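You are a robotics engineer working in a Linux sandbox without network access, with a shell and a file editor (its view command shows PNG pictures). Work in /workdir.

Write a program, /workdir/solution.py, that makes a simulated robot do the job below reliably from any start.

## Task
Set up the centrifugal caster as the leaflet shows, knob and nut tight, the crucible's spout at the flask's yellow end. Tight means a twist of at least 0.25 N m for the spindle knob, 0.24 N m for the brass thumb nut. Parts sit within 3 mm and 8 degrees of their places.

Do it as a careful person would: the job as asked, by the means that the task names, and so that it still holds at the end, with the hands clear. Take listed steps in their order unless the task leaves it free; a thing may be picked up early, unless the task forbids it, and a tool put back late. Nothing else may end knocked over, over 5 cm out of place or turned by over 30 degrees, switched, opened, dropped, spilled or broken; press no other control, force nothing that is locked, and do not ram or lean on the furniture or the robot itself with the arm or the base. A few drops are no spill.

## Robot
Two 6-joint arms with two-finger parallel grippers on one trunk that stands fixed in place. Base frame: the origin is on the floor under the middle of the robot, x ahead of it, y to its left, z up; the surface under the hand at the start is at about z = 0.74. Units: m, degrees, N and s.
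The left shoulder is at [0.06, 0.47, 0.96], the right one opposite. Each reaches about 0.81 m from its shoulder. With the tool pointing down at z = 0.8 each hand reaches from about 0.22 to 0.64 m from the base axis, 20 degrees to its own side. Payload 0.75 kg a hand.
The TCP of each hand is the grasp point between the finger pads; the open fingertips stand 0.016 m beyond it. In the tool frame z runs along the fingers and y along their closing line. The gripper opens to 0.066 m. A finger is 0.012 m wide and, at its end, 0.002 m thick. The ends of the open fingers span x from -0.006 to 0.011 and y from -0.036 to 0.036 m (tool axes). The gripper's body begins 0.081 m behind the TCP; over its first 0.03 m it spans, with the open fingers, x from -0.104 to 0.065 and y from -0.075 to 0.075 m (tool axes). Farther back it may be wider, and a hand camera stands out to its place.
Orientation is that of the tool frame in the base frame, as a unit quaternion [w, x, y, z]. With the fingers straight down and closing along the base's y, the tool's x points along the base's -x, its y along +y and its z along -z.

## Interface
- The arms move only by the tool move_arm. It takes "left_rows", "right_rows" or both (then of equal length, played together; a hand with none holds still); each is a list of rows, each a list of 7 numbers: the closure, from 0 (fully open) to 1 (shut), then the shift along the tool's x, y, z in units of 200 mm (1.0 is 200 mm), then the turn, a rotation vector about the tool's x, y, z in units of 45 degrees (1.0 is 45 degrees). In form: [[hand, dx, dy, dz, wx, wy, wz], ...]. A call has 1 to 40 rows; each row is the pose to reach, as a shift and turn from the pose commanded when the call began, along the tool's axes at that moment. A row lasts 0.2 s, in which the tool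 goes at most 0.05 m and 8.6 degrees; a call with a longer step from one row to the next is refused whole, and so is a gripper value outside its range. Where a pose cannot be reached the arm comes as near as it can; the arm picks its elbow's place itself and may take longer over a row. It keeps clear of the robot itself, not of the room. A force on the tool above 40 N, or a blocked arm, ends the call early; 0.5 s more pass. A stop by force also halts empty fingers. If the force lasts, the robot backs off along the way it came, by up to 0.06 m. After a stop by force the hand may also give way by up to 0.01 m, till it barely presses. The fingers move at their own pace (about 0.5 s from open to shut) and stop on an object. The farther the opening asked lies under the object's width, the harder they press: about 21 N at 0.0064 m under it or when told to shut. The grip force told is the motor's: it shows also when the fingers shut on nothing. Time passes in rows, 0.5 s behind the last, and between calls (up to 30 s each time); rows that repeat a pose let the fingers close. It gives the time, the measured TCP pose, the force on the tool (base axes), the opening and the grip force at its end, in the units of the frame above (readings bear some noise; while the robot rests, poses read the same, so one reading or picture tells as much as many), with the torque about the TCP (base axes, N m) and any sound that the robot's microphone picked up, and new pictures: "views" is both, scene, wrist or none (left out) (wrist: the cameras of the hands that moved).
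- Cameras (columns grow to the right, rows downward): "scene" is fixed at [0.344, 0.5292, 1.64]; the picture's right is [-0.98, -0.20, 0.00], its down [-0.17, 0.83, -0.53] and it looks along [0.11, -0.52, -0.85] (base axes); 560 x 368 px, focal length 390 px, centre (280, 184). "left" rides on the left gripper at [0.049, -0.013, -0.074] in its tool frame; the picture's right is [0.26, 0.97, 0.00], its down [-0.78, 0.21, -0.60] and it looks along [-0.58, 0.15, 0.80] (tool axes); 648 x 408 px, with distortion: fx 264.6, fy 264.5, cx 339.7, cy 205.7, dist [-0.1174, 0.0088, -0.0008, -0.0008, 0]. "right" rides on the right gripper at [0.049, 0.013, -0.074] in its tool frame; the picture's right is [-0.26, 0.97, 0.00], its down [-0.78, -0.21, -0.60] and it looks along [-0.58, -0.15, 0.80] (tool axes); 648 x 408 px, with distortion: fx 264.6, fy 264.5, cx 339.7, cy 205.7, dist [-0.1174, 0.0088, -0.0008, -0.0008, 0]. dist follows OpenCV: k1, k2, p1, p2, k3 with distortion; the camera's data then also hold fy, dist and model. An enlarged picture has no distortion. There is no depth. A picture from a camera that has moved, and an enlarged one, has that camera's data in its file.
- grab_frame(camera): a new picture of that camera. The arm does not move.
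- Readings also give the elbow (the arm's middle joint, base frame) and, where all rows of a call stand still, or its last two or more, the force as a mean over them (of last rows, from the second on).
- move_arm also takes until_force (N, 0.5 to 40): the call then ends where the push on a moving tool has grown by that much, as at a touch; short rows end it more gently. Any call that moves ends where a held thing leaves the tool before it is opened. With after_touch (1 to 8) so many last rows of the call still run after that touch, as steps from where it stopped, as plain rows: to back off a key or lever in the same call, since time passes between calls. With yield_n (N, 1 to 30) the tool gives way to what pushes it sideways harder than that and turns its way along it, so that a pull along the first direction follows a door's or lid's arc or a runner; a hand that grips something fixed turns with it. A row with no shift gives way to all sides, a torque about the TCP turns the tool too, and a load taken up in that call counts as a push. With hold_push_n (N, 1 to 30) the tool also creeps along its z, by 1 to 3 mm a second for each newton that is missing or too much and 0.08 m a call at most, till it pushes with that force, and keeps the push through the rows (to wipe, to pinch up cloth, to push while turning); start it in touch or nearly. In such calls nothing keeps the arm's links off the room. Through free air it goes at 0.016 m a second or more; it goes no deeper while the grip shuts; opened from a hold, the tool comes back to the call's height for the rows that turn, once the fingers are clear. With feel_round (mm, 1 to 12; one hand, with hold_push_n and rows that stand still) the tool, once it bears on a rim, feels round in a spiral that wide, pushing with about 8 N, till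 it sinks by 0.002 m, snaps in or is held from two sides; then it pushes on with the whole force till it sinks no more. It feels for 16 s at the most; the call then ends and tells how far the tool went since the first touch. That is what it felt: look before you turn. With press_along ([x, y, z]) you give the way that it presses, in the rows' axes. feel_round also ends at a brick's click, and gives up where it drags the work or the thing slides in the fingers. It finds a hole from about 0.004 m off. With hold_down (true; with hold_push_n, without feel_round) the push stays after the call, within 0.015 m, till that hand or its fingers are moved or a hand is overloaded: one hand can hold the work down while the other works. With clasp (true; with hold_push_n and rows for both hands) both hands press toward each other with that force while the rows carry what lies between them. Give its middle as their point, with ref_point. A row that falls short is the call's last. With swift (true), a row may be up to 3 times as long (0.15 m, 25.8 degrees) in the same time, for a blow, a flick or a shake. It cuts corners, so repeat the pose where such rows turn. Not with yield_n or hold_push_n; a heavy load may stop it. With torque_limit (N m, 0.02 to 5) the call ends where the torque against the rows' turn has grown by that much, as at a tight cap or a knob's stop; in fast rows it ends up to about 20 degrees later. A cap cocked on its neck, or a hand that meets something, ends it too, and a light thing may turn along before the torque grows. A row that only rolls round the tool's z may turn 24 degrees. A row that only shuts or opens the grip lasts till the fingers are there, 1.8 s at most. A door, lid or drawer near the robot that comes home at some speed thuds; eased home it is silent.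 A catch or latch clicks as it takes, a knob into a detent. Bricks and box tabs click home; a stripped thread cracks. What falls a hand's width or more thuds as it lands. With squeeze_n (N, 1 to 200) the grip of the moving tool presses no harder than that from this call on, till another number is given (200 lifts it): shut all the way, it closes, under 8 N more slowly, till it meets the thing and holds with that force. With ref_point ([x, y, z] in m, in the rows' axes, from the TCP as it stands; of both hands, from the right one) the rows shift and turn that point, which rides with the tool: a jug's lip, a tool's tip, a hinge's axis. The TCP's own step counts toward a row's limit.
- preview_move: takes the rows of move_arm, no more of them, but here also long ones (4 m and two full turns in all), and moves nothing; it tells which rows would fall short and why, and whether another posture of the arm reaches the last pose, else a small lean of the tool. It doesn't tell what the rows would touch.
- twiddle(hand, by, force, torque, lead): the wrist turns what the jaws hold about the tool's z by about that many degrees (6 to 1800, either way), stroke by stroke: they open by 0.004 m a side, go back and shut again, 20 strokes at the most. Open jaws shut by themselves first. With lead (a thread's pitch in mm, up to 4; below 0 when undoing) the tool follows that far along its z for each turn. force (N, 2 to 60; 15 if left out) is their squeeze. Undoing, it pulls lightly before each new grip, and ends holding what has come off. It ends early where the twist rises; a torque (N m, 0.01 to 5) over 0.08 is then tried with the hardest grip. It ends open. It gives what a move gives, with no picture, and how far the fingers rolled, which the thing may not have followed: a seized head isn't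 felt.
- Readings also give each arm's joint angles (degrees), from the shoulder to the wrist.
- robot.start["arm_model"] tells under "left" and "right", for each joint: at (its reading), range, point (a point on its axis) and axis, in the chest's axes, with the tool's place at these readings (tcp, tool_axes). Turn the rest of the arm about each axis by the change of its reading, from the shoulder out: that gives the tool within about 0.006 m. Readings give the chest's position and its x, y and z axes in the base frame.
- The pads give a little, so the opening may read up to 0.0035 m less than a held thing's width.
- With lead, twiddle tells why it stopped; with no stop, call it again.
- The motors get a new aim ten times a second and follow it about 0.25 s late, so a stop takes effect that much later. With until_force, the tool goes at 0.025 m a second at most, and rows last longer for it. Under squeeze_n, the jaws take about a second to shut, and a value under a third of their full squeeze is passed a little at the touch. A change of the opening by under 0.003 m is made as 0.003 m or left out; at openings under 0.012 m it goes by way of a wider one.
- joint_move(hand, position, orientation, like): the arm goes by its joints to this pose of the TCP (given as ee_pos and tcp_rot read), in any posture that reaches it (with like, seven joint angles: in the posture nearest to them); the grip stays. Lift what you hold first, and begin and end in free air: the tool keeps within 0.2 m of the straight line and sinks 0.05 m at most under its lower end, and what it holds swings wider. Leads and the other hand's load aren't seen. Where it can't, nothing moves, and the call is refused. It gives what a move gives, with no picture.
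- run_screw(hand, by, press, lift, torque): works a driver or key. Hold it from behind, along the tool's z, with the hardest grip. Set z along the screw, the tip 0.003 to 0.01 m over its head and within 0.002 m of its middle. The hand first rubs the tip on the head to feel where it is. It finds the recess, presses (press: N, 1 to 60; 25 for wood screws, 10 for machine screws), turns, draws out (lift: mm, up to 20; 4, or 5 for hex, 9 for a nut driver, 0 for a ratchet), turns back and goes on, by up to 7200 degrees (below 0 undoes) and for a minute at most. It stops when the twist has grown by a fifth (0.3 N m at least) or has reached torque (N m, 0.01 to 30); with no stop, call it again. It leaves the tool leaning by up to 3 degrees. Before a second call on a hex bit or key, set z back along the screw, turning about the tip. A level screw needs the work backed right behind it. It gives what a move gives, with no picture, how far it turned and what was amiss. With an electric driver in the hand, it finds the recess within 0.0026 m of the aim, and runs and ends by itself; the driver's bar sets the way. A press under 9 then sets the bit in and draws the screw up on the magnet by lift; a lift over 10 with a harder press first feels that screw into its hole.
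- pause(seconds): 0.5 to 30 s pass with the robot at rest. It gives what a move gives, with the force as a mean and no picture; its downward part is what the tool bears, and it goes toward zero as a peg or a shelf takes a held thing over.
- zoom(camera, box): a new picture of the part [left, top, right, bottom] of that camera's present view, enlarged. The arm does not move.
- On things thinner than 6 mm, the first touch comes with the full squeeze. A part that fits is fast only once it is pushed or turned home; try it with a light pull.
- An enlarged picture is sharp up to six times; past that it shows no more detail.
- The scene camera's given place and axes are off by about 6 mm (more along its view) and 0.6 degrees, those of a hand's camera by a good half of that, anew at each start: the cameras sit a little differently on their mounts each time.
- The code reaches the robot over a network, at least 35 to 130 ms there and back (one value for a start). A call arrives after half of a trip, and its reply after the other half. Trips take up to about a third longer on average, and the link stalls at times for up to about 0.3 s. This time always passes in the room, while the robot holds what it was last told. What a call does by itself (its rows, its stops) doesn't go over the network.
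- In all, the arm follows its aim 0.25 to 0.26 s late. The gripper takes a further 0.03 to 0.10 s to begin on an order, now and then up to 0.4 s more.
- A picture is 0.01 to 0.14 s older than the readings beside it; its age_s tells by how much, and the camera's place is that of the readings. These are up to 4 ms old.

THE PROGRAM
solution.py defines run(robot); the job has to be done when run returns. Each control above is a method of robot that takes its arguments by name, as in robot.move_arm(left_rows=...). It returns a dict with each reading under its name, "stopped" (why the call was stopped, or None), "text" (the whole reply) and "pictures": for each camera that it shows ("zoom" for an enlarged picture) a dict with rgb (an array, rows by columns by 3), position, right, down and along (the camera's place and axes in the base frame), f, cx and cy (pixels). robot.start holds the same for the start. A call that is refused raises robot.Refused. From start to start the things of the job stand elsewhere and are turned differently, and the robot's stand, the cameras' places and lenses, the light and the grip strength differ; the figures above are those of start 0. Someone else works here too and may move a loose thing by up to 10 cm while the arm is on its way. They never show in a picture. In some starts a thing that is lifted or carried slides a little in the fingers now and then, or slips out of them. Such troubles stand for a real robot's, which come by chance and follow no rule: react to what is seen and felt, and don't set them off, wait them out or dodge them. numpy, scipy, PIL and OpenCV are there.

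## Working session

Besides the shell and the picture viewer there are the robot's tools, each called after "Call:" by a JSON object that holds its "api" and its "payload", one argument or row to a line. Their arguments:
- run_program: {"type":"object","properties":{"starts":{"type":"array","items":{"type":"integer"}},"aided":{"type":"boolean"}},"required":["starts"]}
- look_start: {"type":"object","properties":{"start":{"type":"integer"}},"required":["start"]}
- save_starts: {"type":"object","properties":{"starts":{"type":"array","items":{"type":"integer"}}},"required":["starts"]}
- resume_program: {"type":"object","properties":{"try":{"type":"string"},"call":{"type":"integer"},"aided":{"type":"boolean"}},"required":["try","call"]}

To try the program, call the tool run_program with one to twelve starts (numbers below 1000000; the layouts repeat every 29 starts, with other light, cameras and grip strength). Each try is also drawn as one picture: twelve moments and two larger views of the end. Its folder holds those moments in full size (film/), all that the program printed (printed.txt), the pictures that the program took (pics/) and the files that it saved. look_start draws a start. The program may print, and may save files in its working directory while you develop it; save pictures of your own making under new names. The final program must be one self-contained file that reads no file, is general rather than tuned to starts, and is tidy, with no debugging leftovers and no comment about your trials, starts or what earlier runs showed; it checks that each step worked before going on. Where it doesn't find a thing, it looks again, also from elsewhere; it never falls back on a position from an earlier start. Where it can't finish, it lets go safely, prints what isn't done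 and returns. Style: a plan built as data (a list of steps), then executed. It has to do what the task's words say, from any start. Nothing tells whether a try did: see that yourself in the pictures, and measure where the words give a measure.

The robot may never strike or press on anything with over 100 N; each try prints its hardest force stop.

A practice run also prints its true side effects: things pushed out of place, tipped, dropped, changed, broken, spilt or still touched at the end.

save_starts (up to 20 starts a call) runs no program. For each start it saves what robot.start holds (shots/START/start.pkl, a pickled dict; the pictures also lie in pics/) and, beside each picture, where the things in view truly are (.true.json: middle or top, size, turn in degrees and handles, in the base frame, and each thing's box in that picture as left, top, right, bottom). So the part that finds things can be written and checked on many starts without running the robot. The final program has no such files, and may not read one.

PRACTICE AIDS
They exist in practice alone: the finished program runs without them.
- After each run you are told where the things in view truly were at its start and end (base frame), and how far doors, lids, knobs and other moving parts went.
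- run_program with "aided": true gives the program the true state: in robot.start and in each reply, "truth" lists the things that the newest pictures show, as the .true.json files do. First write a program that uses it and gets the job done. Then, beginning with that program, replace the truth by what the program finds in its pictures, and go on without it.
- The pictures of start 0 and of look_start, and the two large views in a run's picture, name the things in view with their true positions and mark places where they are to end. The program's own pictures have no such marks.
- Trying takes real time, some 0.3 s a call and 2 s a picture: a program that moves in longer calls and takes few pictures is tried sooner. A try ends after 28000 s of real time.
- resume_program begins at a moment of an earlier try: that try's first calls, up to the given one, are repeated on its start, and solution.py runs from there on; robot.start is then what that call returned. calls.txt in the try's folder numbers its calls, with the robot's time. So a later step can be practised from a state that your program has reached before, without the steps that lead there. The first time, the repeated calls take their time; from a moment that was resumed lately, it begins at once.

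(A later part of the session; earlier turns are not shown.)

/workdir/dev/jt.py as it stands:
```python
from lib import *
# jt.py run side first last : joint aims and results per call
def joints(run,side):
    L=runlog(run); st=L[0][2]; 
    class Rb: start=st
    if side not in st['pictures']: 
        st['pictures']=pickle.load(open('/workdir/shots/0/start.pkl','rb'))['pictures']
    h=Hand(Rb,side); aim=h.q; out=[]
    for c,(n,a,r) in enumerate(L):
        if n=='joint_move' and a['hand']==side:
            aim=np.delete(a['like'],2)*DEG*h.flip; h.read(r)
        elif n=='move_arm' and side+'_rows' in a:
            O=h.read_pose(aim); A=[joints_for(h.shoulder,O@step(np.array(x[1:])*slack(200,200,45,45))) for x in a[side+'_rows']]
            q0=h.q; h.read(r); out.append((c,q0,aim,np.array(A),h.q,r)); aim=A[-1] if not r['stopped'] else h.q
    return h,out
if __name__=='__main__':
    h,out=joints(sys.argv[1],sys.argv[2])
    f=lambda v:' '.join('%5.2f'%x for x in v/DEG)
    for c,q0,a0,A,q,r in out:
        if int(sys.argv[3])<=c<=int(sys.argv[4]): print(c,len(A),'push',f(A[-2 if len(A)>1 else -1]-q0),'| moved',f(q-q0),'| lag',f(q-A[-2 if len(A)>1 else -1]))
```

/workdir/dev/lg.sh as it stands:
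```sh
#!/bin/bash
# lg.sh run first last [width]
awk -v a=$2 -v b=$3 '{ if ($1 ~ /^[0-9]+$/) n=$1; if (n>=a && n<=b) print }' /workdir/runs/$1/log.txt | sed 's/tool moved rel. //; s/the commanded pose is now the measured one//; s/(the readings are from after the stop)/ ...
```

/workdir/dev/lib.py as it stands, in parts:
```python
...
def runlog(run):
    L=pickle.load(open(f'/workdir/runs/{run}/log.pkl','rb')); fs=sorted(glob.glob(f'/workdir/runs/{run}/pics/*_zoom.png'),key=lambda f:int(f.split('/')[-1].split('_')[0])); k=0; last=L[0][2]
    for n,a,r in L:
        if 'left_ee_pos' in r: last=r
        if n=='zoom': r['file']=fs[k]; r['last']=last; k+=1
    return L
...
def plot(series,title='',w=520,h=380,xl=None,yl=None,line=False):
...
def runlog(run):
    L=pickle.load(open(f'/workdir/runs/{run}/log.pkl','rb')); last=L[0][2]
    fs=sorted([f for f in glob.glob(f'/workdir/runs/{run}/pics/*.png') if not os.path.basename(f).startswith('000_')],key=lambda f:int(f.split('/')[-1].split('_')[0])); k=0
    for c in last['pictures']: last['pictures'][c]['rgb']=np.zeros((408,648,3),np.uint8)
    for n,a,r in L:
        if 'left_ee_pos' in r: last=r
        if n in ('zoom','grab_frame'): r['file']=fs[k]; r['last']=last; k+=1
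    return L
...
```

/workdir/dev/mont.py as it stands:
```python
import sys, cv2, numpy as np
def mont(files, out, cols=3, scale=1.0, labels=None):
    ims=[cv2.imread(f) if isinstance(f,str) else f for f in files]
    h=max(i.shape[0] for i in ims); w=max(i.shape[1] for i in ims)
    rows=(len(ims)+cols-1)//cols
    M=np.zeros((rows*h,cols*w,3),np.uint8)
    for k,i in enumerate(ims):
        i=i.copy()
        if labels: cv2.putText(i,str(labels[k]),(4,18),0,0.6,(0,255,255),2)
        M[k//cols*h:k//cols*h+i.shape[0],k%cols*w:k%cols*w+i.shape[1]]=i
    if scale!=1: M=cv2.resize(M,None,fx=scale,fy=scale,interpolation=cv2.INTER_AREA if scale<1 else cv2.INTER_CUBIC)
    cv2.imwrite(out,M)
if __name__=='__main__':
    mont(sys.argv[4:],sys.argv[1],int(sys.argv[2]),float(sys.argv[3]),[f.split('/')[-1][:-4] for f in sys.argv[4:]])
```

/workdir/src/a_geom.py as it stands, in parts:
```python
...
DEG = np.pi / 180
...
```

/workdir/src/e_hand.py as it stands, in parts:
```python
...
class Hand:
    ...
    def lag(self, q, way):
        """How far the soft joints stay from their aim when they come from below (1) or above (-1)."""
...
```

```bash
cd /workdir && cat src/c_parts.py src/h_grasp.py
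```

```text
# ------------------------------------------------------------------ the caster's parts and the gripper

def add_pin(shape, x, y, r, z0, z1):
    return shape.lathe([(r, z0), (r, z1 - 1.3), (r - 1, z1)], x, y, 16)


def base_shape():
    s = Shape(3)
    s.loft([oblong(e - 80, 80 - e, e - 70, 70 - e, z, 3 - 0.9 * e) for e, z in
            ((2.5, 0), (0.75, 0.75), (0, 2.5), (0, 7.5), (0.75, 9.25), (2.5, 10))], soft=range(6))
    s.lathe([(62.1, 10), (60.8, 42.4), (60, 45), (48, 50)], soft=(1, 2, 3))
    s.spacing = 1.5
    s.lathe([(36, 50), (36, 62)], sides=32, soft=(0,))
    s.spacing = 1
    s.lathe([(5.5, 62), (5.5, 69), (5, 70.5)], sides=16, soft=(1, 2))
    for x, y, z in oblong(-67.5, 67.5, -57.5, 57.5, 11.2):
        s.mark(circle(3.8, z, x, y, 16))
    return add_pin(add_pin(s, 0, 0, 4.7, 69, 100), 24, 0, 3, 62, 71)


def arm_shape():
    s = Shape(3).box(-150, 182, -20, 20, 0, 12).box(177, 182, -20, 20, 12, 66)
    s.spacing = 1
    s.mark(circle(6.2, 12)).mark(circle(3.5, 12, 24, 0, 24))
    for x, y in ((52, 0), (84, 0), (142, 11), (142, -11)):
        add_pin(s, x, y, 3, 12, 19)
    return add_pin(s, -120, 0, 4, 12, 64.5)


def disc_shape(r, top, hole, sides=48, boss=0):
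    s = Shape().lathe([(r, boss), (r, top)], sides=sides).mark(circle(hole, top))
    return s.lathe([(r / 2, 0), (r / 2, boss)], drawn=False) if boss else s


def carriage_shape():
    s = Shape().box(-31.8, 31.8, -24.8, 24.8, 0.3, 15.8)
    s.solids = []
    s.box(-31.8, 31.8, -24.8, 24.8, 0, 8, drawn=False)
    for a in (-1, 1):
        s.box(*sorted((a * 27.5, a * 31.8)), -24.8, 24.8, 0, 15.8, drawn=False)
        s.box(-31.8, 31.8, *sorted((a * 20.5, a * 24.8)), 0, 15.8, drawn=False)
        s.mark(circle(3.6, 8.2, a * 16, 0, 20))
    return s.mark(oblong(-27.5, 27.5, -20.5, 20.5, 15.8)).mark(oblong(-27.2, 27.2, -20.2, 20.2, 8.2))


def cradle_shape():
    s = Shape().box(-20, 20, -9.6, 9.6, 0, 8, drawn=False)
    for a in (-1, 1):
        s.loft([[(x, a * y, z) for y, z in ((9.6, 0), (28, 0), (28, 24.3), (26, 24.3), (9.6, 8))]
                for x in (-20, 20)], crease=20)
        s.mark(circle(3.8, 8, 0, a * 11, 20))
        s.line((a * 20, -9.6, 8), (a * 20, 9.6, 8), UP, (a, 0, 0))
        s.line((a * 20, -9.6, 0), (a * 20, 9.6, 0), -UP, (a, 0, 0))
    seam = np.isclose(abs(s.edges[:, 1]), 9.6 * MM) & (s.edges[:, 2] < 7.99 * MM)
    s.edges = s.edges[~seam]
    return s


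def crucible_shape():
    s = Shape().loft([oblong(e - 26, 26 - e, e - 19, 19 - e, z, 11.1 - e / 2) for e, z in
                      ((2.2, 0), (0, 4), (0, 32.6), (1.8, 34.6))], soft=range(4))
    s.mark(oblong(-20.7, 20.7, -13, 13, 34.7, 6)).mark(circle(3.6, 40, 0, 24.8, 16)[:, [2, 0, 1]], (1, 0, 0))
    return s.loft([circle(r, x, 0, 24.8, 24)[:, [2, 0, 1]] for r, x in ((8, 25), (8, 38), (5.9, 40))], soft=range(3))


def flask_shape():
    def ring(r, x):
        return circle(r, x, 0, 25, 48)[:, [2, 0, 1]]

    s = Shape().loft([ring(25, -29.8), ring(25, 29.8)])
    for x in (-27.7, -20.5):
        for a, b in zip(ring(25.1, x), np.roll(ring(25.1, x), -1, 0)):
            outward = unit((a + b) / 2 - (x, 0, 25))
            s.line(a, b, outward, outward)
    return s.mark(ring(23.5, -29.8), (-1, 0, 0)).mark(ring(23.5, 29.8), (1, 0, 0))


@lru_cache(None)
def jaws_shape(gap):
    s = Shape()
    for a in (-1, 1):
        def at(x, y, z):
            return x, a * (gap / 2 + y), z

        s.loft([[at(x0, y0, z), at(x1, y0, z), at(x1, y1, z), at(x0, y1, z)] for x0, x1, y0, y1, z in
                ((-1.3, 8.7, 0, 1.4, 14.9), (-19, 17.9, 4.9, 23.7, -34))])
        for x in (-9.1, 8.4):
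            s.line(at(2, 1.75, -2.4), at(x, 4.9, -34), (0, -a, 0), (0, -a, 0))
        s.loft([[at(x0, 5, z), at(x1, 5, z), at(x2, 10, z), at(x2, y, z), at(x0, y, z)] for x0, x1, x2, y, z in
                ((-19, 18, 19, 24, -34), (-22, 22, 28, 40, -46), (-26, 25, 33, 40, -66))], drawn=False)
    return s


def gripper_shape():
    s = Shape(10).box(-28, 28, -75, 75, -111, -68).box(-30, 30, -30, 30, -200, -111)
    return s.box(-120, -28, -25, 25, -135, -78).box(28, 65, -27, 27, -100, -72)


# tint: log brightness, red over green and green over blue, against the bench.
# patch: middle, length and width of what has that tint, in mm. symmetry: like positions in a turn.
Kind = namedtuple("Kind", "shape tint patch symmetry mass")
GREEN, RED, YELLOW, BLUE = (-0.3, -0.21, 0.1), (-0.45, 0.7, 0.04), (0.0, 0.2, 0.85), (-0.55, -0.32, -0.35)
BLACK, GREY, WHITE = (-0.75, 0.0, -0.03), (-0.15, 0.0, -0.02), (0.4, 0.04, 0.05)
ROUND = 48
KINDS = {
    "base": Kind(base_shape(), GREEN, (0, 0, 20, 160, 140), 1, 0.0),
    "arm": Kind(arm_shape(), GREEN, (16, 0, 10, 332, 42), 1, 0.55),
    "collar": Kind(disc_shape(16, 10, 5.5), GREY, (0, 0, 8, 30, 30), ROUND, 0.05),
    "knob": Kind(disc_shape(21, 20, 5.3, 8, 6), BLACK, (0, 0, 16, 38, 38), 8, 0.03),
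    "large weight": Kind(disc_shape(26, 12, 4.6), RED, (0, 0, 10, 46, 46), ROUND, 0.2),
    "small weight": Kind(disc_shape(20, 12, 4.6), RED, (0, 0, 10, 36, 36), ROUND, 0.12),
    "nut": Kind(disc_shape(15.5, 14, 4.3, 12, 4), YELLOW, (0, 0, 12, 28, 28), 12, 0.05),
    "carriage": Kind(carriage_shape(), BLACK, (0, 0, 10, 64, 50), 2, 0.05),
    "cradle": Kind(cradle_shape(), BLUE, (0, 0, 14, 40, 56), 2, 0.05),
    "crucible": Kind(crucible_shape(), WHITE, (2, 0, 32, 54, 38), 1, 0.05),
    "flask": Kind(flask_shape(), YELLOW, (-24, 0, 45, 9, 44), 1, 0.2),
}
GRIPPER, FOREARM_SHAPE = gripper_shape(), Shape(20).box(-250, 25, -30, 30, -28, 28)
FLASK_REST = Shape(8).box(-35, 35, -36, 36, 0, 12)
LEAFLET = Shape(15).loft([[(-4, y, 0), (195, y, 0), (165, y, 275), (134, y, 275)] for y in (-222, 222)])


# ------------------------------------------------------------------ choosing grasps

# Where the fingers take a part, in its own frame (mm, degrees): the place of the pads, the headings that
# they may lean toward, the part's width there, the least height of a fingertip, the opening to come with,
# the cants to choose from, and a cost.
Pinch = namedtuple("Pinch", "at headings width tip opening cants cost")
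LEVEL, CANTED = (0,), (0, -7, 7)
PINCHES = {
    "arm": [Pinch((24, 0, 0), (0, 180), 40, 1, 54, (0, -4, 4, -8, 8), 0),
            Pinch((24, 0, 0), (-14, 14, 166, 194), 44, 1, 62, (0, -4, 4), 3)],
    "collar": [Pinch((0, 0, 0), (0,), 32, 1.5, 52, LEVEL, 0)],
    "knob": [Pinch((0, 0, 0), (22.5,), 41, 5, 58, LEVEL, 0)],
    "large weight": [Pinch((0, 0, 0), (0,), 52, 1.5, 66, LEVEL, 0)],
    "small weight": [Pinch((0, 0, 0), (0,), 40, 1.5, 58, LEVEL, 0)],
    "nut": [Pinch((0, 0, 0), (15,), 30.5, 3, 48, LEVEL, 0)],
    "carriage": [Pinch((0, 0, 0), (0,), 49.6, 2, 66, CANTED, 0), Pinch((29.6, 0, 0), (90, -90), 4.3, 9, 20, LEVEL, 1.5)],
    "cradle": [Pinch((0, 0, 0), (0,), 56, 5, 66, CANTED, 0), Pinch((0, 14, 0), (90, -90), 40, 2, 50, LEVEL, 0.5)],
    "crucible": [Pinch((2, 0, 20), (0, 180), 38, 12, 56, CANTED, 0),
                 Pinch((0, 0, 22), (52, 128, -52, -128), 55.7, 14, 66, LEVEL, 1)],
    "flask": [Pinch((0, 0, 22), (0, 180), 50, 8, 66, (0, -8, 8, -16, 16, -22, 22), 0)],
}
DRAGS = {"arm": [Pinch((179.5, 0, 0), (90, -90), 5, 22, 24, LEVEL, 2),
                 Pinch((-120, 0, 0), (0, 90, 180, -90), 8, 20, 26, LEVEL, 2)]}
PAD = np.array([3.5, 0, 10]) * MM
LEANS = np.arange(-24, 49, 4) * DEG
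Grasp = namedtuple("Grasp", "G width opening cost slant")
Move = namedtuple("Move", "cost hand grasp goal")
NO_MOVE = Move(np.inf, None, None, None)


def grasp_for(pinch, heading, lean, cant=0.0):
    """G is the tool's pose in the part's frame."""
    R = tool_turn(heading, lean, cant)
    tips = oblong(-1.3, 8.7, -pinch.opening / 2, pinch.opening / 2, 15) @ R.T
    at = np.maximum(pinch.at - R @ PAD / MM, (-np.inf, -np.inf, pinch.tip - tips[:, 2].min()))
    cost = pinch.cost + ((lean / DEG - 10) / 30) ** 2 + 1.5 * (cant / DEG / max(*pinch.cants, 1)) ** 2
    return Grasp(pose(at * MM, R), pinch.width * MM, pinch.opening * MM, cost, 0.0)


@lru_cache(None)
def grasps(name, sliding):
    shape = KINDS[name].shape
    every = [grasp_for(pinch, heading * DEG, lean, cant * DEG) for pinch in PINCHES[name] + DRAGS.get(name, []) * sliding
             for heading, lean, cant in product(pinch.headings, LEANS, pinch.cants)]
    return [grasp for grasp in every if GRIPPER.distance(apply(inv(grasp.G), shape.skin)) > 4 * MM
            and shape.distance(apply(grasp.G, GRIPPER.skin)) > 4 * MM]


def release_opening(grasp):
    return min(grasp.opening, grasp.width + 0.01)


def backed(T, grasp, height):
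    """The tool's pose at this height on its way to a part at T: straight down, or slanting under the arm."""
    tool = T @ grasp.G
    return pose(height * (UP + grasp.slant * unit(tool[:3, 0] * (1, 1, 0)))) @ tool


def strain_at(hand, grasp, T, lift=0.04, load=0.0, taking=False):
    strain = hand.strain(T @ grasp.G, load, taking and T[2, 3] < BENCH + 0.03)
    return strain if strain == np.inf else max(strain, hand.strain(raised(T @ grasp.G, lift), load))


def stances(hand, part, grasp, T, taking, lift=0.04, below=np.inf):
    """The poses like T in which the hand reaches the part with this grasp, by their cost."""
    count = min(part.kind.symmetry, 24)
    alike = [T @ pose(R=rz(2 * np.pi * k / count)) for k in range(count)]
    costs = [(strain_at(hand, grasp, A, lift, part.load, taking), A) for A in alike]
    return sorted((stance for stance in costs if stance[0] < below), key=itemgetter(0))


def crowding(place, hand, part, grasp, T, taking):
    """The cost of tight room on the way to a part at T; infinite where something is in the way."""
    fingers, body = 1.0, 1.0
    for height in (0.001 if taking else 0.004, 0.02, 0.04, 0.06):
        tool = backed(T, grasp, height)
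        fingers, body = np.minimum((fingers, body), place.clearance(
            hand, tool, grasp.opening if taking else release_opening(grasp), part))
        if taking and height > 0.01 and T[2, 3] < BENCH + 0.03:
            fingers = min(fingers, place.gap_around(tool @ inv(grasp.G), part.shape, part) + 2 * MM)
        if fingers < 0.5 * MM or body < 3 * MM:
            return np.inf
    return (max(0, 0.016 - body) / 0.008) ** 2 + (max(0, 0.005 - fingers) / 0.004) ** 2 + grasp.slant


def roomiest(place, hand, part, grasp, options, taking):
    """Of these stances the cheapest: its cost, the part's pose and the grasp."""
    best = np.inf, None, grasp
    for (cost, T), slant in product(options, (0, 0.6, 1.4) if taking and place.rotor else (0,)):
        if cost + slant < best[0]:
            slanted = grasp._replace(slant=slant)
            best = min(best, (cost + crowding(place, hand, part, slanted, T, taking), T, slanted), key=itemgetter(0))
    return best


def moves(place, part, start, goal, lift=0.04):
    """The ways to take a part from `start` to `goal` in one grasp, cheapest first. Either may be None."""
    queue = []
    for hand, grasp in product(place.hands, grasps(part.name, part.sliding)):
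        ends = [(0, None)] if goal is None else stances(hand, part, grasp, goal, False, lift)
        begins = ends and ([(0, None)] if start is None else stances(hand, part, grasp, start, True))
        if begins:
            heappush(queue, (grasp.cost + 0.5 * begins[0][0] + ends[0][0], len(queue), hand, grasp, begins, ends))
    while queue:
        cost, number, hand, grasp, begins, ends = heappop(queue)
        if begins is None:
            yield Move(cost, hand, grasp, ends)
            continue
        putting, end, _ = (0, None, None) if goal is None else roomiest(place, hand, part, grasp, ends, False)
        cost = grasp.cost + putting
        if start is not None and cost < np.inf:
            taking, begin, grasp = roomiest(place, hand, part, grasp, begins, True)
            cost += 0.5 * taking
            if cost < np.inf:
                grasp = grasp._replace(G=inv(start) @ begin @ grasp.G)
                end = None if goal is None else end @ inv(begin) @ start
        if cost < np.inf:
            heappush(queue, (cost, number, hand, grasp, None, end))


def free_poses(place, part):
    """Poses on the open bench, clear of the things and of the arm's place, each with a cost."""
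    taken = np.ones(GRID.shape[:2], np.uint8)
    for thing in [thing for thing in place.things() if thing is not part] + [Body("arm", place.base.T)]:
        cells = (apply(thing.T, thing.shape.corners)[:, 1::-1] - GRID[0, 0, ::-1]) / CELL
        cv2.fillConvexPoly(taken, cv2.convexHull(cells.astype(np.int32)), 0)
    room = cv2.distanceTransform(taken, cv2.DIST_L2, 5) * CELL
    x, y = place.base.T[:2, 3]
    room[(GRID[..., 0] < max(0.2, x - 0.275)) | (GRID[..., 0] > x + 0.07) | (abs(GRID[..., 1] - y) > 0.36)] = 0
    yaws = np.arange(0, 2 * np.pi / part.kind.symmetry - 0.01, np.pi / (12 if part.name == "arm" else 6))
    poses = []
    for spot, yaw in product(GRID[::8, ::10][room[::8, ::10] > 0.03], yaws):
        T = pose((*spot, BENCH), rz(yaw))
        cells = ((apply(T, part.shape.skin)[:, :2] - GRID[0, 0]) / CELL).astype(int)
        least = room[tuple(np.clip(cells, 0, np.array(room.shape) - 1).T)].min()
        if least > 8 * MM:
            poses.append(((max(0, 0.04 - least) / 0.02) ** 2 + 2 * norm(spot - part.T[:2, 3]), T))
    return poses


def best_move(place, part, start, goal, lift=0.04):
    return next(moves(place, part, start, goal, lift), NO_MOVE)


def pickups(place, part, most=24):
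    return list(islice(moves(place, part, part.T, None), most))


def stopover(place, part, firsts, then=NO_MOVE, toward=None):
    """The best move, with one of the `firsts` grasps, to a free place: one where the move `then` can begin,
    or one that is nearer to the hand `toward`."""
    options = free_poses(place, part) if firsts else []
    if toward:
        options = [(cost + 20 * abs(norm(T[:2, 3] - toward.shoulder[:2]) - 0.45), T) for cost, T in options
                   if norm((T - part.T)[:3, 3]) > 0.04]
    elif part.name == "flask" and place.rest:
        options = [(cost + 2, T) for cost, T in options]
        options += [(0, raised(place.rest.T @ pose(R=rz(a)), FLASK_ON_REST)) for a in (0, np.pi)]
    best = NO_MOVE
    for cost, T in sorted(options, key=itemgetter(0)):
        if then.hand and cost < best.cost:
            stands = stances(then.hand, part, then.grasp, T, True, below=best.cost - cost)
            cost += roomiest(place, then.hand, part, then.grasp, stands, True)[0]
        for taking, hand, grasp, _ in firsts:
            extra = cost + taking - firsts[0].cost
            if extra < best.cost:
                stands = stances(hand, part, grasp, T, False, below=best.cost - extra)
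                putting, end, _ = roomiest(place, hand, part, grasp, stands, False)
                best = min(best, Move(extra + putting - 0.3, hand, grasp, end), key=itemgetter(0))
    return best


def slide_for(place, part):
    """The move that slides a part over the bench toward a shoulder, away from the trunk and from other things."""
    def awkward(T):
        at = apply(T, middle)
        reach = min(norm(at[:2] - each.shoulder[:2]) for each in place.hands)
        return max(reach, 0.5) + 2 * max(0, 0.29 - at[0]) - place.gap_around(T, part.shape, part)

    def clear(T):
        x, y, _ = T[:3, 3] - place.base.T[:3, 3]
        return (x > -0.22 or T[0, 3] > part.T[0, 3]) and (abs(y) < 0.3 or y * (T - part.T)[1, 3] < 0) \
            and place.gap_around(T, part.shape, part) > least \
            and strain_at(hand, grasp, T) + crowding(place, hand, part, grasp, T, False) < np.inf

    part.sliding, middle = True, np.array(PINCHES[part.name][0].at) * MM
    firsts, best = pickups(place, part), NO_MOVE
    part.sliding, least = False, min(8 * MM, place.gap_around(part.T, part.shape, part) - MM)
    for (cost, hand, grasp, _), way, spin in product(firsts[::6], np.arange(16) * np.pi / 8, (0, -2, 2, -4, 4)):
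        pivot, last = (part.T @ grasp.G)[:3, 3], awkward(part.T)
        arm = (pivot - apply(part.T, middle)) * (1, 1, 0)
        trail = np.cross(arm, rz(way)[:, 0])[2] / (arm @ arm + 0.008) + spin * (norm(arm) < 0.05)
        for distance in np.arange(1, 10) * 0.012:
            T = pose(pivot + rz(way)[:, 0] * distance, rz(trail * distance)) @ pose(-pivot) @ part.T
            if awkward(T) > last - 2 * MM or not clear(T):
                break
            last = awkward(T)
            best = min(best, Move(0.2 * cost + 0.1 * abs(spin) + 100 * last, hand, grasp, T), key=itemgetter(0))
    return best
```

```bash
cd /workdir && cat dev/rec.py; dev/lg.sh 025_start7 255 312
```

```text
import pickle, sys, time, traceback, glob, os
np.set_printoptions(precision=4,suppress=True,linewidth=170)
TKIND={'caster arm':'arm','spindle collar':'collar','large counterweight':'large weight','small counterweight':'small weight','crucible carriage':'carriage','crucible':'crucible','flask cradle':'cradle','plaster flask':'flask','spindle knob':'knob','brass thumb nut':'nut'}
class Rec:
    def __init__(s,robot):
        s.robot=robot; s.log=[('start',{},s.strip(robot.start))]; s.start=robot.start; s.Refused=robot.Refused; s.out=sys.stdout; sys.stdout=open('log.txt','w',buffering=1); s.truth={}; s.time=0; s.note(robot.start); s.npic=0; s.call0=0
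    def strip(s,r):
        r=dict(r); r['pictures']={c:{k:v for k,v in p.items() if k!='rgb'} for c,p in r.get('pictures',{}).items()}; return r
    def note(s,r):
        s.time=r.get('time',s.time); s.last=r
    def __getattr__(s,n):
        def f(**k):
            r=getattr(s.robot,n)(**k); s.log.append((n,dict(k),s.strip(r))); s.note(r)
            if r.get('pictures'): s.npic+=1
            if r.get('stopped'): print('   STOPPED',n,r['stopped'])
            for l in r['text'].split('\n'):
                if 'sound' in l or 'heard' in l: print('   SOUND',l)
            return r
        return f
    @property
    def n(s): return len(s.log)-1+s.call0
    def tag(s,**k): s.log[-1][2].update(k)
    def save(s): pickle.dump(s.log,open('log.pkl','wb'))
    def tr(s,name): return ' '.join(f"[{t['centre']} y{t['yaw']} t{t['tilt']} z{t['foot_top_z']}]" for t in s.last.get('truth',[]) if TKIND.get(t['name'])==name)
def _ids():
    d={id(v):('g',k) for k,v in globals().items() if isinstance(v,type) and v.__module__==Rec.__module__ or k in ('Grasp','Move','Solid','Task')}
    d[id(R)]=('g','R')
    for k,v in KINDS.items(): d[id(v)]=('k',k); d[id(v.shape)]=('s',k)
    return d
def keep(P,label):
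    d=_ids()
    class Pk(pickle.Pickler):
        def persistent_id(s,o): return d.get(id(o))
    Pk(open(f'state_{R.n}.pkl','wb')).dump(P); print(f'== {label}: call {R.n} t={R.time}')
def restore(run,call):
    class Up(pickle.Unpickler):
        def persistent_load(s,p): return globals()[p[1]] if p[0]=='g' else KINDS[p[1]] if p[0]=='k' else KINDS[p[1]].shape
    R.call0=call
    return Up(open(f'/workdir/runs/{run}/state_{call}.pkl','rb')).load()
def f1(v,s=1): return '('+' '.join(f'{x*s:.1f}' for x in v)+')'
def dpose(A,B): return f1(B[:3,3]-A[:3,3],1e3)+f1(rotvec(B[:3,:3]@A[:3,:3].T),1/DEG)
def ft(h): return f"F{f1(h.reply[h.side+'_wrist_force'])} M{h.reply[h.side+'_ft_torque']} gap {h.gap*1e3:.1f}/{h.reply[h.side+'_gripper_force']}"
def _wrap(cls,name):
    def deco(g):
        old=getattr(cls,name); setattr(cls,name,lambda *a,**k:g(old,*a,**k))
    return deco
@_wrap(Hand,'follow')
def _(old,h,poses,*a,**k):
    try: return old(h,poses,*a,**k)
    finally: print(f'  {R.n} {h.side[0]} follow {len(poses)} to {f1(poses[-1][:3,3],1e3)} miss {dpose(poses[-1],h.T)} {ft(h)}')
@_wrap(Hand,'rub')
def _(old,h,T,point,r):
    a=apply(h.T,point)-apply(T,point); old(h,T,point,r); print(f'  {R.n} {h.side[0]} rub {r*1e3:.1f} {f1(a,1e3)}->{f1(apply(h.T,point)-apply(T,point),1e3)} tilt {tilt_of(h.T@h.held.T)/DEG:.1f} {ft(h)}')
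@_wrap(Hand,'grip')
def _(old,h,o,*a,**k):
    n=R.n; old(h,o,*a,**k)
    if R.n>n: print(f'  {R.n} {h.side[0]} grip {o*1e3:.0f} {ft(h)}')
@_wrap(Workplace,'measure')
def _(old,P,h,pic,free,*a,**k):
    b=next(iter(free)); rel=inv(h.T)@b.T; T0=h.T; B0=b.T; ok=old(P,h,pic,free,*a,**k)
    R.log[-1][2].setdefault('fits',[]).append((h.T,h.mount,[(x.name,x.T,x.held) for x in list(free)+[h.held]*bool(h.held)],h.gap))
    print(f'  {R.n} {h.side[0]} pic{R.npic} {b.name} ok={ok} sup {b.support:.2f}/{b.seen} tool moved rel. {dpose(T0,B0@inv(b.T)@h.T)}'); return ok
@_wrap(Workplace,'find_held')
def _(old,P,h,pic):
    b=h.held; T0=b.T
    try: old(P,h,pic)
    finally:
        R.log[-1][2].setdefault('fits',[]).append((h.T,h.mount,[(b.name,b.T,True)],h.gap))
        print(f'  {R.n} {h.side[0]} pic{R.npic} held {b.name} sup {b.support:.2f}/{b.seen} change {dpose(T0,b.T)} at {f1((h.T@b.T)[:3,3],1e3)} tilt {tilt_of(h.T@b.T)/DEG:.1f} true {R.tr(b.name)}')
def run(robot):
    global R
    R=Rec(robot)
    try: main(R)
    except Exception: traceback.print_exc(file=sys.stdout); print(traceback.format_exc().splitlines()[-1],file=R.out)
    finally: R.save()
  255 swing -8 M 0.03 gap 39.6
  256 swing -7 M 0.02 gap 39.6
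  257 swing -7 M 0.08 gap 39.6
  258 swing -7 M 0.02 gap 39.6
  259 swing -7 M 0.02 gap 39.6
  260 swing -8 M 0.06 gap 39.6
  261 swing -8 M 0.05 gap 39.6
  262 swing -7 M 0.05 gap 39.6
  263 swing -8 M 0.06 gap 39.6
  264 swing -7 M 0.17 gap 39.6
  265 swing -8 M 0.3 gap 39.6
  266 l grip 58 F(-4.8 2.3 -0.6) M[-0.11, -0.13, 0.0] gap 57.6/0.1
  267 swing 120 M -0.04 gap 57.6
  268 l pic90 knob ok=True sup 0.95/189 (0.0 -0.2 -0.1)(0.0 -0.0 -1.0)
  269 l grip 0 F(4.0 -2.8 8.7) M[0.39, 0.38, 0.04] gap 39.6/32.4
  270 swing -7 M 0.44 gap 39.6
  271 swing -7 M 0.65 gap 39.6
  272 swing -8 M 0.8 gap 39.6
  273 l grip 58 F(-0.3 0.8 -0.5) M[-0.06, -0.12, 0.0] gap 57.6/0.0
  274 l follow 5 to (520.1 108.3 869.9) miss (1.1 -0.7 1.5)(0.2 1.1 3.1) F(3.5 -1.4 -0.4) M[-0.02, -0.05, -0.03] gap 57.6/0.0
== DONE tighten knob: call 274 t=449.8
TAKE large weight l cost 0.1 w52 lean 4 cant 0 slant 0 at (595.4 296.2 740.0) to (512.7 228.0 814.8)
  275 l grip 66 F(-6.4 6.0 -1.8) M[-0.08, -0.13, 0.06] gap 65.7/0.1
  276 l follow 15 to (598.1 295.5 817.1) miss (-10.3 5.4 -2.8)(0.5 1.7 3.3) F(0.4 0.5 -2.1) M[-0.05, -0.03, 0.02] gap 65.7/0.0
  277 l follow 2 to (598.1 295.5 817.1) miss (-9.2 3.3 -1.1)(0.5 1.4 2.8) F(6.8 -1.8 0.5) M[0.01, 0.16, 0.0] gap 65.7/0.1
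  278 l follow 1 to (598.1 295.5 817.1) miss (-9.0 2.7 -5.7)(0.5 1.5 2.8) F(8.0 -3.0 -0.9) M[-0.07, -0.01, -0.02] gap 65.7/0.1
  279 l follow 2 to (598.1 295.5 817.1) miss (-10.5 2.5 -7.4)(0.5 2.0 2.8) F(0.8 0.1 -2.6) M[0.03, 0.07, 0.04] gap 65.7/0.0
  280 l follow 2 to (598.1 295.5 817.1) miss (-11.3 3.6 -10.6)(0.7 2.3 2.6) F(-1.4 0.1 -2.6) M[-0.08, -0.13, -0.04] gap 65.7/0.1
fit the large weight: the left hand was held up
== RECOVER: call 280 t=461.5
  281 l follow 7 to (586.8 299.1 866.5) miss (-4.7 2.1 5.7)(0.2 0.4 2.5) F(1.0 -0.3 1.2) M[-0.05, 0.0, 0.0] gap 65.7/0.1
TAKE large weight l cost 0.1 w52 lean 4 cant 0 slant 0 at (595.4 296.2 740.0) to (512.7 228.0 814.8)
  282 l follow 6 to (598.1 295.5 817.1) miss (-10.7 3.1 -7.6)(0.5 2.0 2.7) F(4.6 -1.3 -1.3) M[0.0, 0.03, 0.01] gap 65.7/0.0
  283 l follow 2 to (598.1 295.5 817.1) miss (-9.7 2.9 -10.0)(0.4 1.7 2.5) F(7.1 -2.7 -1.7) M[-0.08, -0.14, 0.0] gap 65.7/0.1
  284 l follow 2 to (598.1 295.5 817.1) miss (-8.1 2.5 -7.7)(0.4 1.8 2.1) F(-2.9 0.3 -2.1) M[-0.02, -0.05, 0.02] gap 65.7/0.1
  285 l follow 2 to (598.1 295.5 817.1) miss (-6.3 2.8 -7.0)(0.4 1.3 2.0) F(10.6 -3.2 -1.3) M[0.01, 0.12, -0.02] gap 65.7/0.1
  286 l follow 1 to (598.1 295.5 817.1) miss (-6.6 3.0 -6.8)(0.5 1.4 2.0) F(4.0 -1.7 -2.8) M[0.0, 0.01, -0.01] gap 65.7/0.0
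  287 l follow 1 to (598.1 295.5 817.1) miss (-5.6 2.9 -6.5)(0.4 1.1 2.0) F(5.7 -1.7 -1.9) M[-0.07, -0.14, 0.03] gap 65.7/0.0
  288 l pic91 large weight ok=True sup 0.99/180 (0.5 0.5 -1.5)(0.0 0.2 0.0)
  289 l follow 3 to (597.1 295.3 781.1) miss (-9.8 2.3 -9.8)(0.4 1.7 1.7) F(-2.5 1.8 -3.4) M[-0.02, -0.15, 0.01] gap 65.7/0.0
  290 l follow 2 to (597.1 295.3 781.1) miss (-9.1 3.3 -8.9)(0.4 1.7 1.7) F(3.1 -0.2 -3.3) M[0.07, 0.11, -0.01] gap 65.7/0.0
  291 l follow 2 to (597.1 295.3 781.1) miss (-6.9 4.4 -5.2)(0.4 1.6 1.4) F(0.2 -0.8 -2.9) M[0.02, 0.02, 0.07] gap 65.7/0.0
  292 l follow 1 to (597.1 295.3 781.1) miss (-4.9 4.1 -4.2)(0.3 1.1 1.0) F(-3.3 2.4 -3.1) M[-0.07, -0.17, 0.01] gap 65.7/0.0
  293 l follow 1 to (597.1 295.3 781.1) miss (-4.5 1.5 -4.0)(0.3 0.8 1.0) F(2.5 -1.0 -1.8) M[-0.03, -0.03, -0.01] gap 65.7/0.0
  294 l pic92 large weight ok=True sup 1.00/180 (0.1 -0.1 -0.0)(-0.0 0.1 0.0)
  295 l follow 2 to (596.9 295.4 761.1) miss (-4.7 1.8 -4.6)(0.3 0.6 0.9) F(-0.3 0.4 -1.7) M[-0.04, -0.06, 0.02] gap 65.7/0.0
  296 l follow 1 to (596.9 295.4 761.1) miss (-5.2 1.6 -4.5)(0.2 0.7 0.9) F(0.3 -0.3 -1.5) M[0.01, 0.01, -0.01] gap 65.7/0.0
  297 l follow 1 to (596.9 295.4 761.1) miss (-5.1 1.8 -4.2)(0.2 0.7 0.5) F(7.0 -2.3 -3.6) M[-0.02, -0.04, -0.01] gap 65.7/0.0
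  298 l follow 1 to (596.9 295.4 761.1) miss (-2.8 0.9 -1.1)(0.2 0.5 0.4) F(-4.0 1.5 -1.7) M[-0.08, -0.16, 0.0] gap 65.7/0.1
  299 l pic93 large weight ok=True sup 0.98/178 (-0.4 -0.2 -0.4)(0.0 0.1 0.0)
  300 l follow 2 to (597.1 295.7 757.2) miss (-1.5 0.4 -2.1)(0.2 0.3 0.6) F(-5.1 3.1 -1.3) M[-0.12, -0.12, 0.01] gap 65.7/0.0
  301 l follow 1 to (597.1 295.7 757.2) miss (5.2 -2.6 13.9)(-0.5 -1.4 0.3) F(3.7 -1.4 1.2) M[0.1, 0.17, -0.02] gap 65.7/0.1
fit the large weight: the left hand was held up
== RECOVER: call 301 t=487.9
  302 l follow 7 to (602.3 293.1 831.1) miss (2.0 -0.7 18.2)(-0.4 -1.4 0.1) F(0.1 0.3 1.4) M[0.11, 0.16, -0.01] gap 65.7/0.1
TAKE large weight l cost 0.1 w52 lean 4 cant 0 slant 0 at (594.4 296.4 740.1) to (512.7 228.0 814.8)
  303 l follow 6 to (597.1 295.7 817.2) miss (-2.0 -0.4 -6.8)(0.3 1.0 0.1) F(3.2 0.2 -3.4) M[-0.02, -0.21, -0.06] gap 65.7/0.0
  304 l pic94 large weight ok=True sup 0.99/176 (0.4 0.4 0.2)(-0.0 -0.0 0.0)
  305 l follow 3 to (596.8 295.3 781.2) miss (-2.7 0.5 -3.1)(0.2 0.7 0.1) F(-2.0 1.9 -3.1) M[-0.06, -0.14, 0.04] gap 65.7/0.1
  306 l pic95 large weight ok=True sup 0.99/178 (-0.1 -0.3 0.5)(-0.0 -0.0 0.0)
  307 l follow 2 to (596.8 295.7 761.1) miss (-1.4 0.5 -2.4)(0.0 0.3 0.1) F(-3.6 1.0 -3.0) M[0.0, -0.17, -0.03] gap 65.7/0.0
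  308 l pic96 large weight ok=True sup 0.98/176 (-0.2 -0.1 -0.1)(0.0 0.1 0.0)
  309 l follow 1 to (597.0 296.0 757.1) miss (-1.5 0.2 0.1)(0.0 0.1 0.3) F(11.6 -3.6 -3.2) M[0.04, 0.1, 0.01] gap 65.7/0.1
  310 l follow 1 to (597.0 296.0 757.1) miss (-3.3 1.1 -2.2)(0.2 0.3 0.3) F(5.5 -1.1 -2.5) M[0.09, 0.11, -0.04] gap 65.7/0.0
  311 l follow 2 to (597.0 296.0 757.1) miss (-3.0 0.1 -0.8)(0.0 0.4 0.1) F(-2.8 1.2 -2.8) M[-0.05, -0.15, 0.01] gap 65.7/0.1
  312 l follow 2 to (597.0 296.0 757.1) miss (-0.6 0.3 -0.6)(-0.1 -0.1 0.2) F(-4.2 1.0 -1.4) M[0.0, -0.05, 0.0] gap 65.7/0.0
```

```bash
cd /workdir/dev && python3 jt.py 025_start7 left 195 312 | awk 'NR%1==0' | cut -c1-150 | awk '{print $1,$2,$(NF-5),$(NF-4),$(NF-3),$(NF-2),$(NF-1),$NF}' | column -c 200
```

```text
bash: column: command not found
```

```bash
cd /workdir/dev && python3 -c "
from lib import *
L=runlog('025_start7')
for c in (272,273,274,276,300,301,302):
    n,a,r=L[c]; print(c,n,r['text'][:330].replace('\n',' | '))
"; cat lib.py
```

```text
272 move_arm time: 445.6 | left_ee_pos: [0.5121, 0.1108, 0.8426] | left_tcp_rot: [0.045, 0.1, 0.994, 0.001] | left_wrist_force: [13.3, -11.9, -4.6] | left_mean force: [12.34, -12.13, -3.52] | left_ft_torque: [0.39, 0.01, 0.8] | left_finger_gap: 0.0396 | left_gripper_force: 32.3 | left_joint angles: [39.5, 50.5, 0.0, 51.6, -3.0, 73.7, 28.7] | left_elbow: [0.26
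273 move_arm time: 447.8 | left_ee_pos: [0.5126, 0.1113, 0.8429] | left_tcp_rot: [0.045, 0.1, 0.994, 0.001] | left_wrist_force: [-0.3, 0.8, -0.5] | left_mean force: [-0.61, 0.76, -0.67] | left_ft_torque: [-0.06, -0.12, 0.0] | left_finger_gap: 0.0576 | left_gripper_force: 0.0 | left_joint angles: [39.4, 50.5, 0.0, 51.5, -3.0, 73.8, 28.7] | left_elbow: [0.2681,
274 move_arm time: 449.8 | left_ee_pos: [0.5138, 0.1102, 0.8696] | left_tcp_rot: [0.036, 0.073, 0.997, 0.004] | left_wrist_force: [3.5, -1.4, -0.4] | left_ft_torque: [-0.02, -0.05, -0.03] | left_finger_gap: 0.0576 | left_gripper_force: 0.0 | left_joint angles: [39.4, 50.9, 0.0, 45.6, -2.8, 80.4, 31.4] | left_elbow: [0.2689, 0.298, 1.1031] | right_ee_pos: [0.2
276 move_arm time: 455.9 | left_ee_pos: [0.5833, 0.298, 0.8136] | left_tcp_rot: [-0.007, 0.086, 0.996, 0.005] | left_wrist_force: [0.4, 0.5, -2.1] | left_ft_torque: [-0.05, -0.03, 0.02] | left_finger_gap: 0.0657 | left_gripper_force: 0.0 | left_joint angles: [18.3, 50.3, 0.0, 57.7, -0.3, 73.0, 8.5] | left_elbow: [0.315, 0.386, 1.106] | right_ee_pos: [0.2686, 
300 move_arm time: 486.7 | left_ee_pos: [0.5917, 0.2928, 0.7563] | left_tcp_rot: [0.007, 0.11, 0.994, 0.002] | left_wrist_force: [-5.1, 3.1, -1.3] | left_ft_torque: [-0.12, -0.12, 0.01] | left_finger_gap: 0.0657 | left_gripper_force: 0.0 | left_joint angles: [18.6, 56.4, 0.0, 57.2, -0.4, 65.6, 6.1] | left_elbow: [0.328, 0.38, 1.076] | right_ee_pos: [0.2686, -
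301 move_arm time: 487.9 | left_ee_pos: [0.5983, 0.2895, 0.7718] | left_tcp_rot: [0.022, 0.112, 0.994, -0.003] | left_wrist_force: [3.7, -1.4, 1.2] | left_ft_torque: [0.1, 0.17, -0.02] | left_finger_gap: 0.0657 | left_gripper_force: 0.1 | left_joint angles: [18.6, 55.1, 0.0, 56.7, -0.2, 65.6, 5.8] | left_elbow: [0.3259, 0.3809, 1.0831] | right_ee_pos: [0.2686
302 move_arm time: 490.4 | left_ee_pos: [0.6002, 0.2887, 0.8489] | left_tcp_rot: [0.036, 0.111, 0.993, -0.006] | left_wrist_force: [0.1, 0.3, 1.4] | left_ft_torque: [0.11, 0.16, -0.01] | left_finger_gap: 0.0657 | left_gripper_force: 0.1 | left_joint angles: [18.6, 48.2, 0.0, 54.8, -0.2, 72.9, 5.9] | left_elbow: [0.3091, 0.3861, 1.116] | right_ee_pos: [0.2686,
import glob,json,pickle,sys,os,time
sys.path.insert(0,'/workdir/dev')
from mont import mont
for _f in sorted(glob.glob('/workdir/src/*.py')): exec(compile(open(_f).read(),_f,'exec'),globals())
np.set_printoptions(precision=4,suppress=True,linewidth=180)
def load(f):
    d=json.load(open(f[:-4]+'.json')); d={k:(np.array(v) if isinstance(v,list) else v) for k,v in d.items()}
    d['rgb']=cv2.imread(f)[...,::-1].copy(); return d
def draw(pic,carrier,bodies,screens=(),s=2,gain=1.4):
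    im=cv2.resize(np.clip(pic.rgb[...,::-1]*float(gain),0,255).astype(np.uint8),None,fx=s,fy=s,interpolation=cv2.INTER_CUBIC)
    cols=[(0,255,255),(255,0,255),(255,255,0),(0,128,255),(0,255,0)]
    for k,b in enumerate(bodies):
        _,uv,_=outline(pic,carrier,b,list(bodies)+list(screens),900)
        for u,v in (uv+.5)*s-.5: cv2.circle(im,(int(u*16),int(v*16)),12 if s>1 else 6,cols[k%5],-1,cv2.LINE_AA if s>1 else 8,4)
    return im
def backproj(d,uv,z):
    C=camera_pose(d); uv=np.array(uv,float); r=np.c_[(uv-[d['cx'],d['cy']])/d['f'],np.ones(len(uv))]@C[:3,:3].T
    return C[:3,3]+r*((z-C[2,3])/r[:,2])[:,None]
def runlog(run):
    L=pickle.load(open(f'/workdir/runs/{run}/log.pkl','rb')); fs=sorted(glob.glob(f'/workdir/runs/{run}/pics/*_zoom.png'),key=lambda f:int(f.split('/')[-1].split('_')[0])); k=0; last=L[0][2]
    for n,a,r in L:
        if 'left_ee_pos' in r: last=r
        if n=='zoom': r['file']=fs[k]; r['last']=last; k+=1
    return L
def rpose(r,h): return pose(r[h+'_ee_pos'],Rotation.from_quat(r[h+'_tcp_rot'],scalar_first=True).as_matrix())
def plot(series,title='',w=520,h=380,xl=None,yl=None,line=False):
    im=np.full((h,w,3),255,np.uint8); X=np.concatenate([np.ravel(s[0]) for s in series]);Y=np.concatenate([np.ravel(s[1]) for s in series])
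    xl=xl or (X.min(),X.max()+1e-9); yl=yl or (Y.min(),Y.max()+1e-9)
    f=lambda x,y:(int(40+(x-xl[0])/(xl[1]-xl[0])*(w-50)),int(h-20-(y-yl[0])/(yl[1]-yl[0])*(h-40)))
    def ticks(a,b):
        s=10**np.floor(np.log10((b-a)/4)); s*=max(k for k in (1,2,5) if k*s<=(b-a)/4*1.001); return np.arange(np.ceil(a/s),np.floor(b/s)+1)*s
    for x in ticks(*xl): cv2.line(im,f(x,yl[0]),f(x,yl[1]),(220,220,220)); cv2.putText(im,'%g'%round(x,6),(f(x,0)[0]-10,h-5),0,0.4,(0,0,0))
    for y in ticks(*yl): cv2.line(im,f(xl[0],y),f(xl[1],y),(220,220,220)); cv2.putText(im,'%g'%round(y,6),(2,f(0,y)[1]+4),0,0.4,(0,0,0))
    cols=[(200,0,0),(0,0,220),(0,150,0),(0,150,220),(180,0,180),(150,150,0),(0,0,0),(120,120,120)]
    for k,(x,y) in enumerate(series):
        P=[f(a,b) for a,b in zip(x,y)]
        for p in P: cv2.circle(im,p,2,cols[k%8],-1)
        if line and P: cv2.polylines(im,[np.array(P)],False,cols[k%8])
    cv2.putText(im,title,(45,14),0,0.5,(0,0,0)); return im
def runlog(run):
    L=pickle.load(open(f'/workdir/runs/{run}/log.pkl','rb')); last=L[0][2]
    fs=sorted([f for f in glob.glob(f'/workdir/runs/{run}/pics/*.png') if not os.path.basename(f).startswith('000_')],key=lambda f:int(f.split('/')[-1].split('_')[0])); k=0
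    for c in last['pictures']: last['pictures'][c]['rgb']=np.zeros((408,648,3),np.uint8)
    for n,a,r in L:
        if 'left_ee_pos' in r: last=r
        if n in ('zoom','grab_frame'): r['file']=fs[k]; r['last']=last; k+=1
    return L
from types import SimpleNamespace as NS
KIND={'caster arm':'arm','spindle collar':'collar','large counterweight':'large weight','small counterweight':'small weight','crucible carriage':'carriage','crucible':'crucible','flask cradle':'cradle','plaster flask':'flask','spindle knob':'knob','brass thumb nut':'nut'}
def tpose(t):
    k=KIND[t['name']]; T=pose([*t['centre'][:2],t['foot_top_z'][0]],rz(t['yaw']*DEG))
    if k=='arm': T=T@pose([-16*MM,0,0])
    if k=='crucible': T=T@pose([-7*MM,0,0])
    if k=='flask': T[2,3]=t['centre'][2]-0.025; T=T@pose(R=rz(90*DEG))
    return T
```

```bash
cd /workdir/dev && cat > t30.py <<'E'
from jt import *
# lag beyond the model, per call
ims=[]
for run,side in [a.split(':') for a in sys.argv[1:]]:
    h,out=joints(run,side)
    c=np.array([o[0] for o in out]); lag=np.array([o[4]-o[3][-1]-h.lag(o[4],0) for o in out])/DEG
    ims.append(plot([(c,lag[:,k]) for k in range(6)],run+side,w=1500,h=300,yl=(-5,5),line=True))
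cv2.imwrite('a.png',np.vstack(ims))
E
python3 t30.py 025_start7:left 025_start2:left 025_start2:right 025_start4:left
```

```text
(no output)
```

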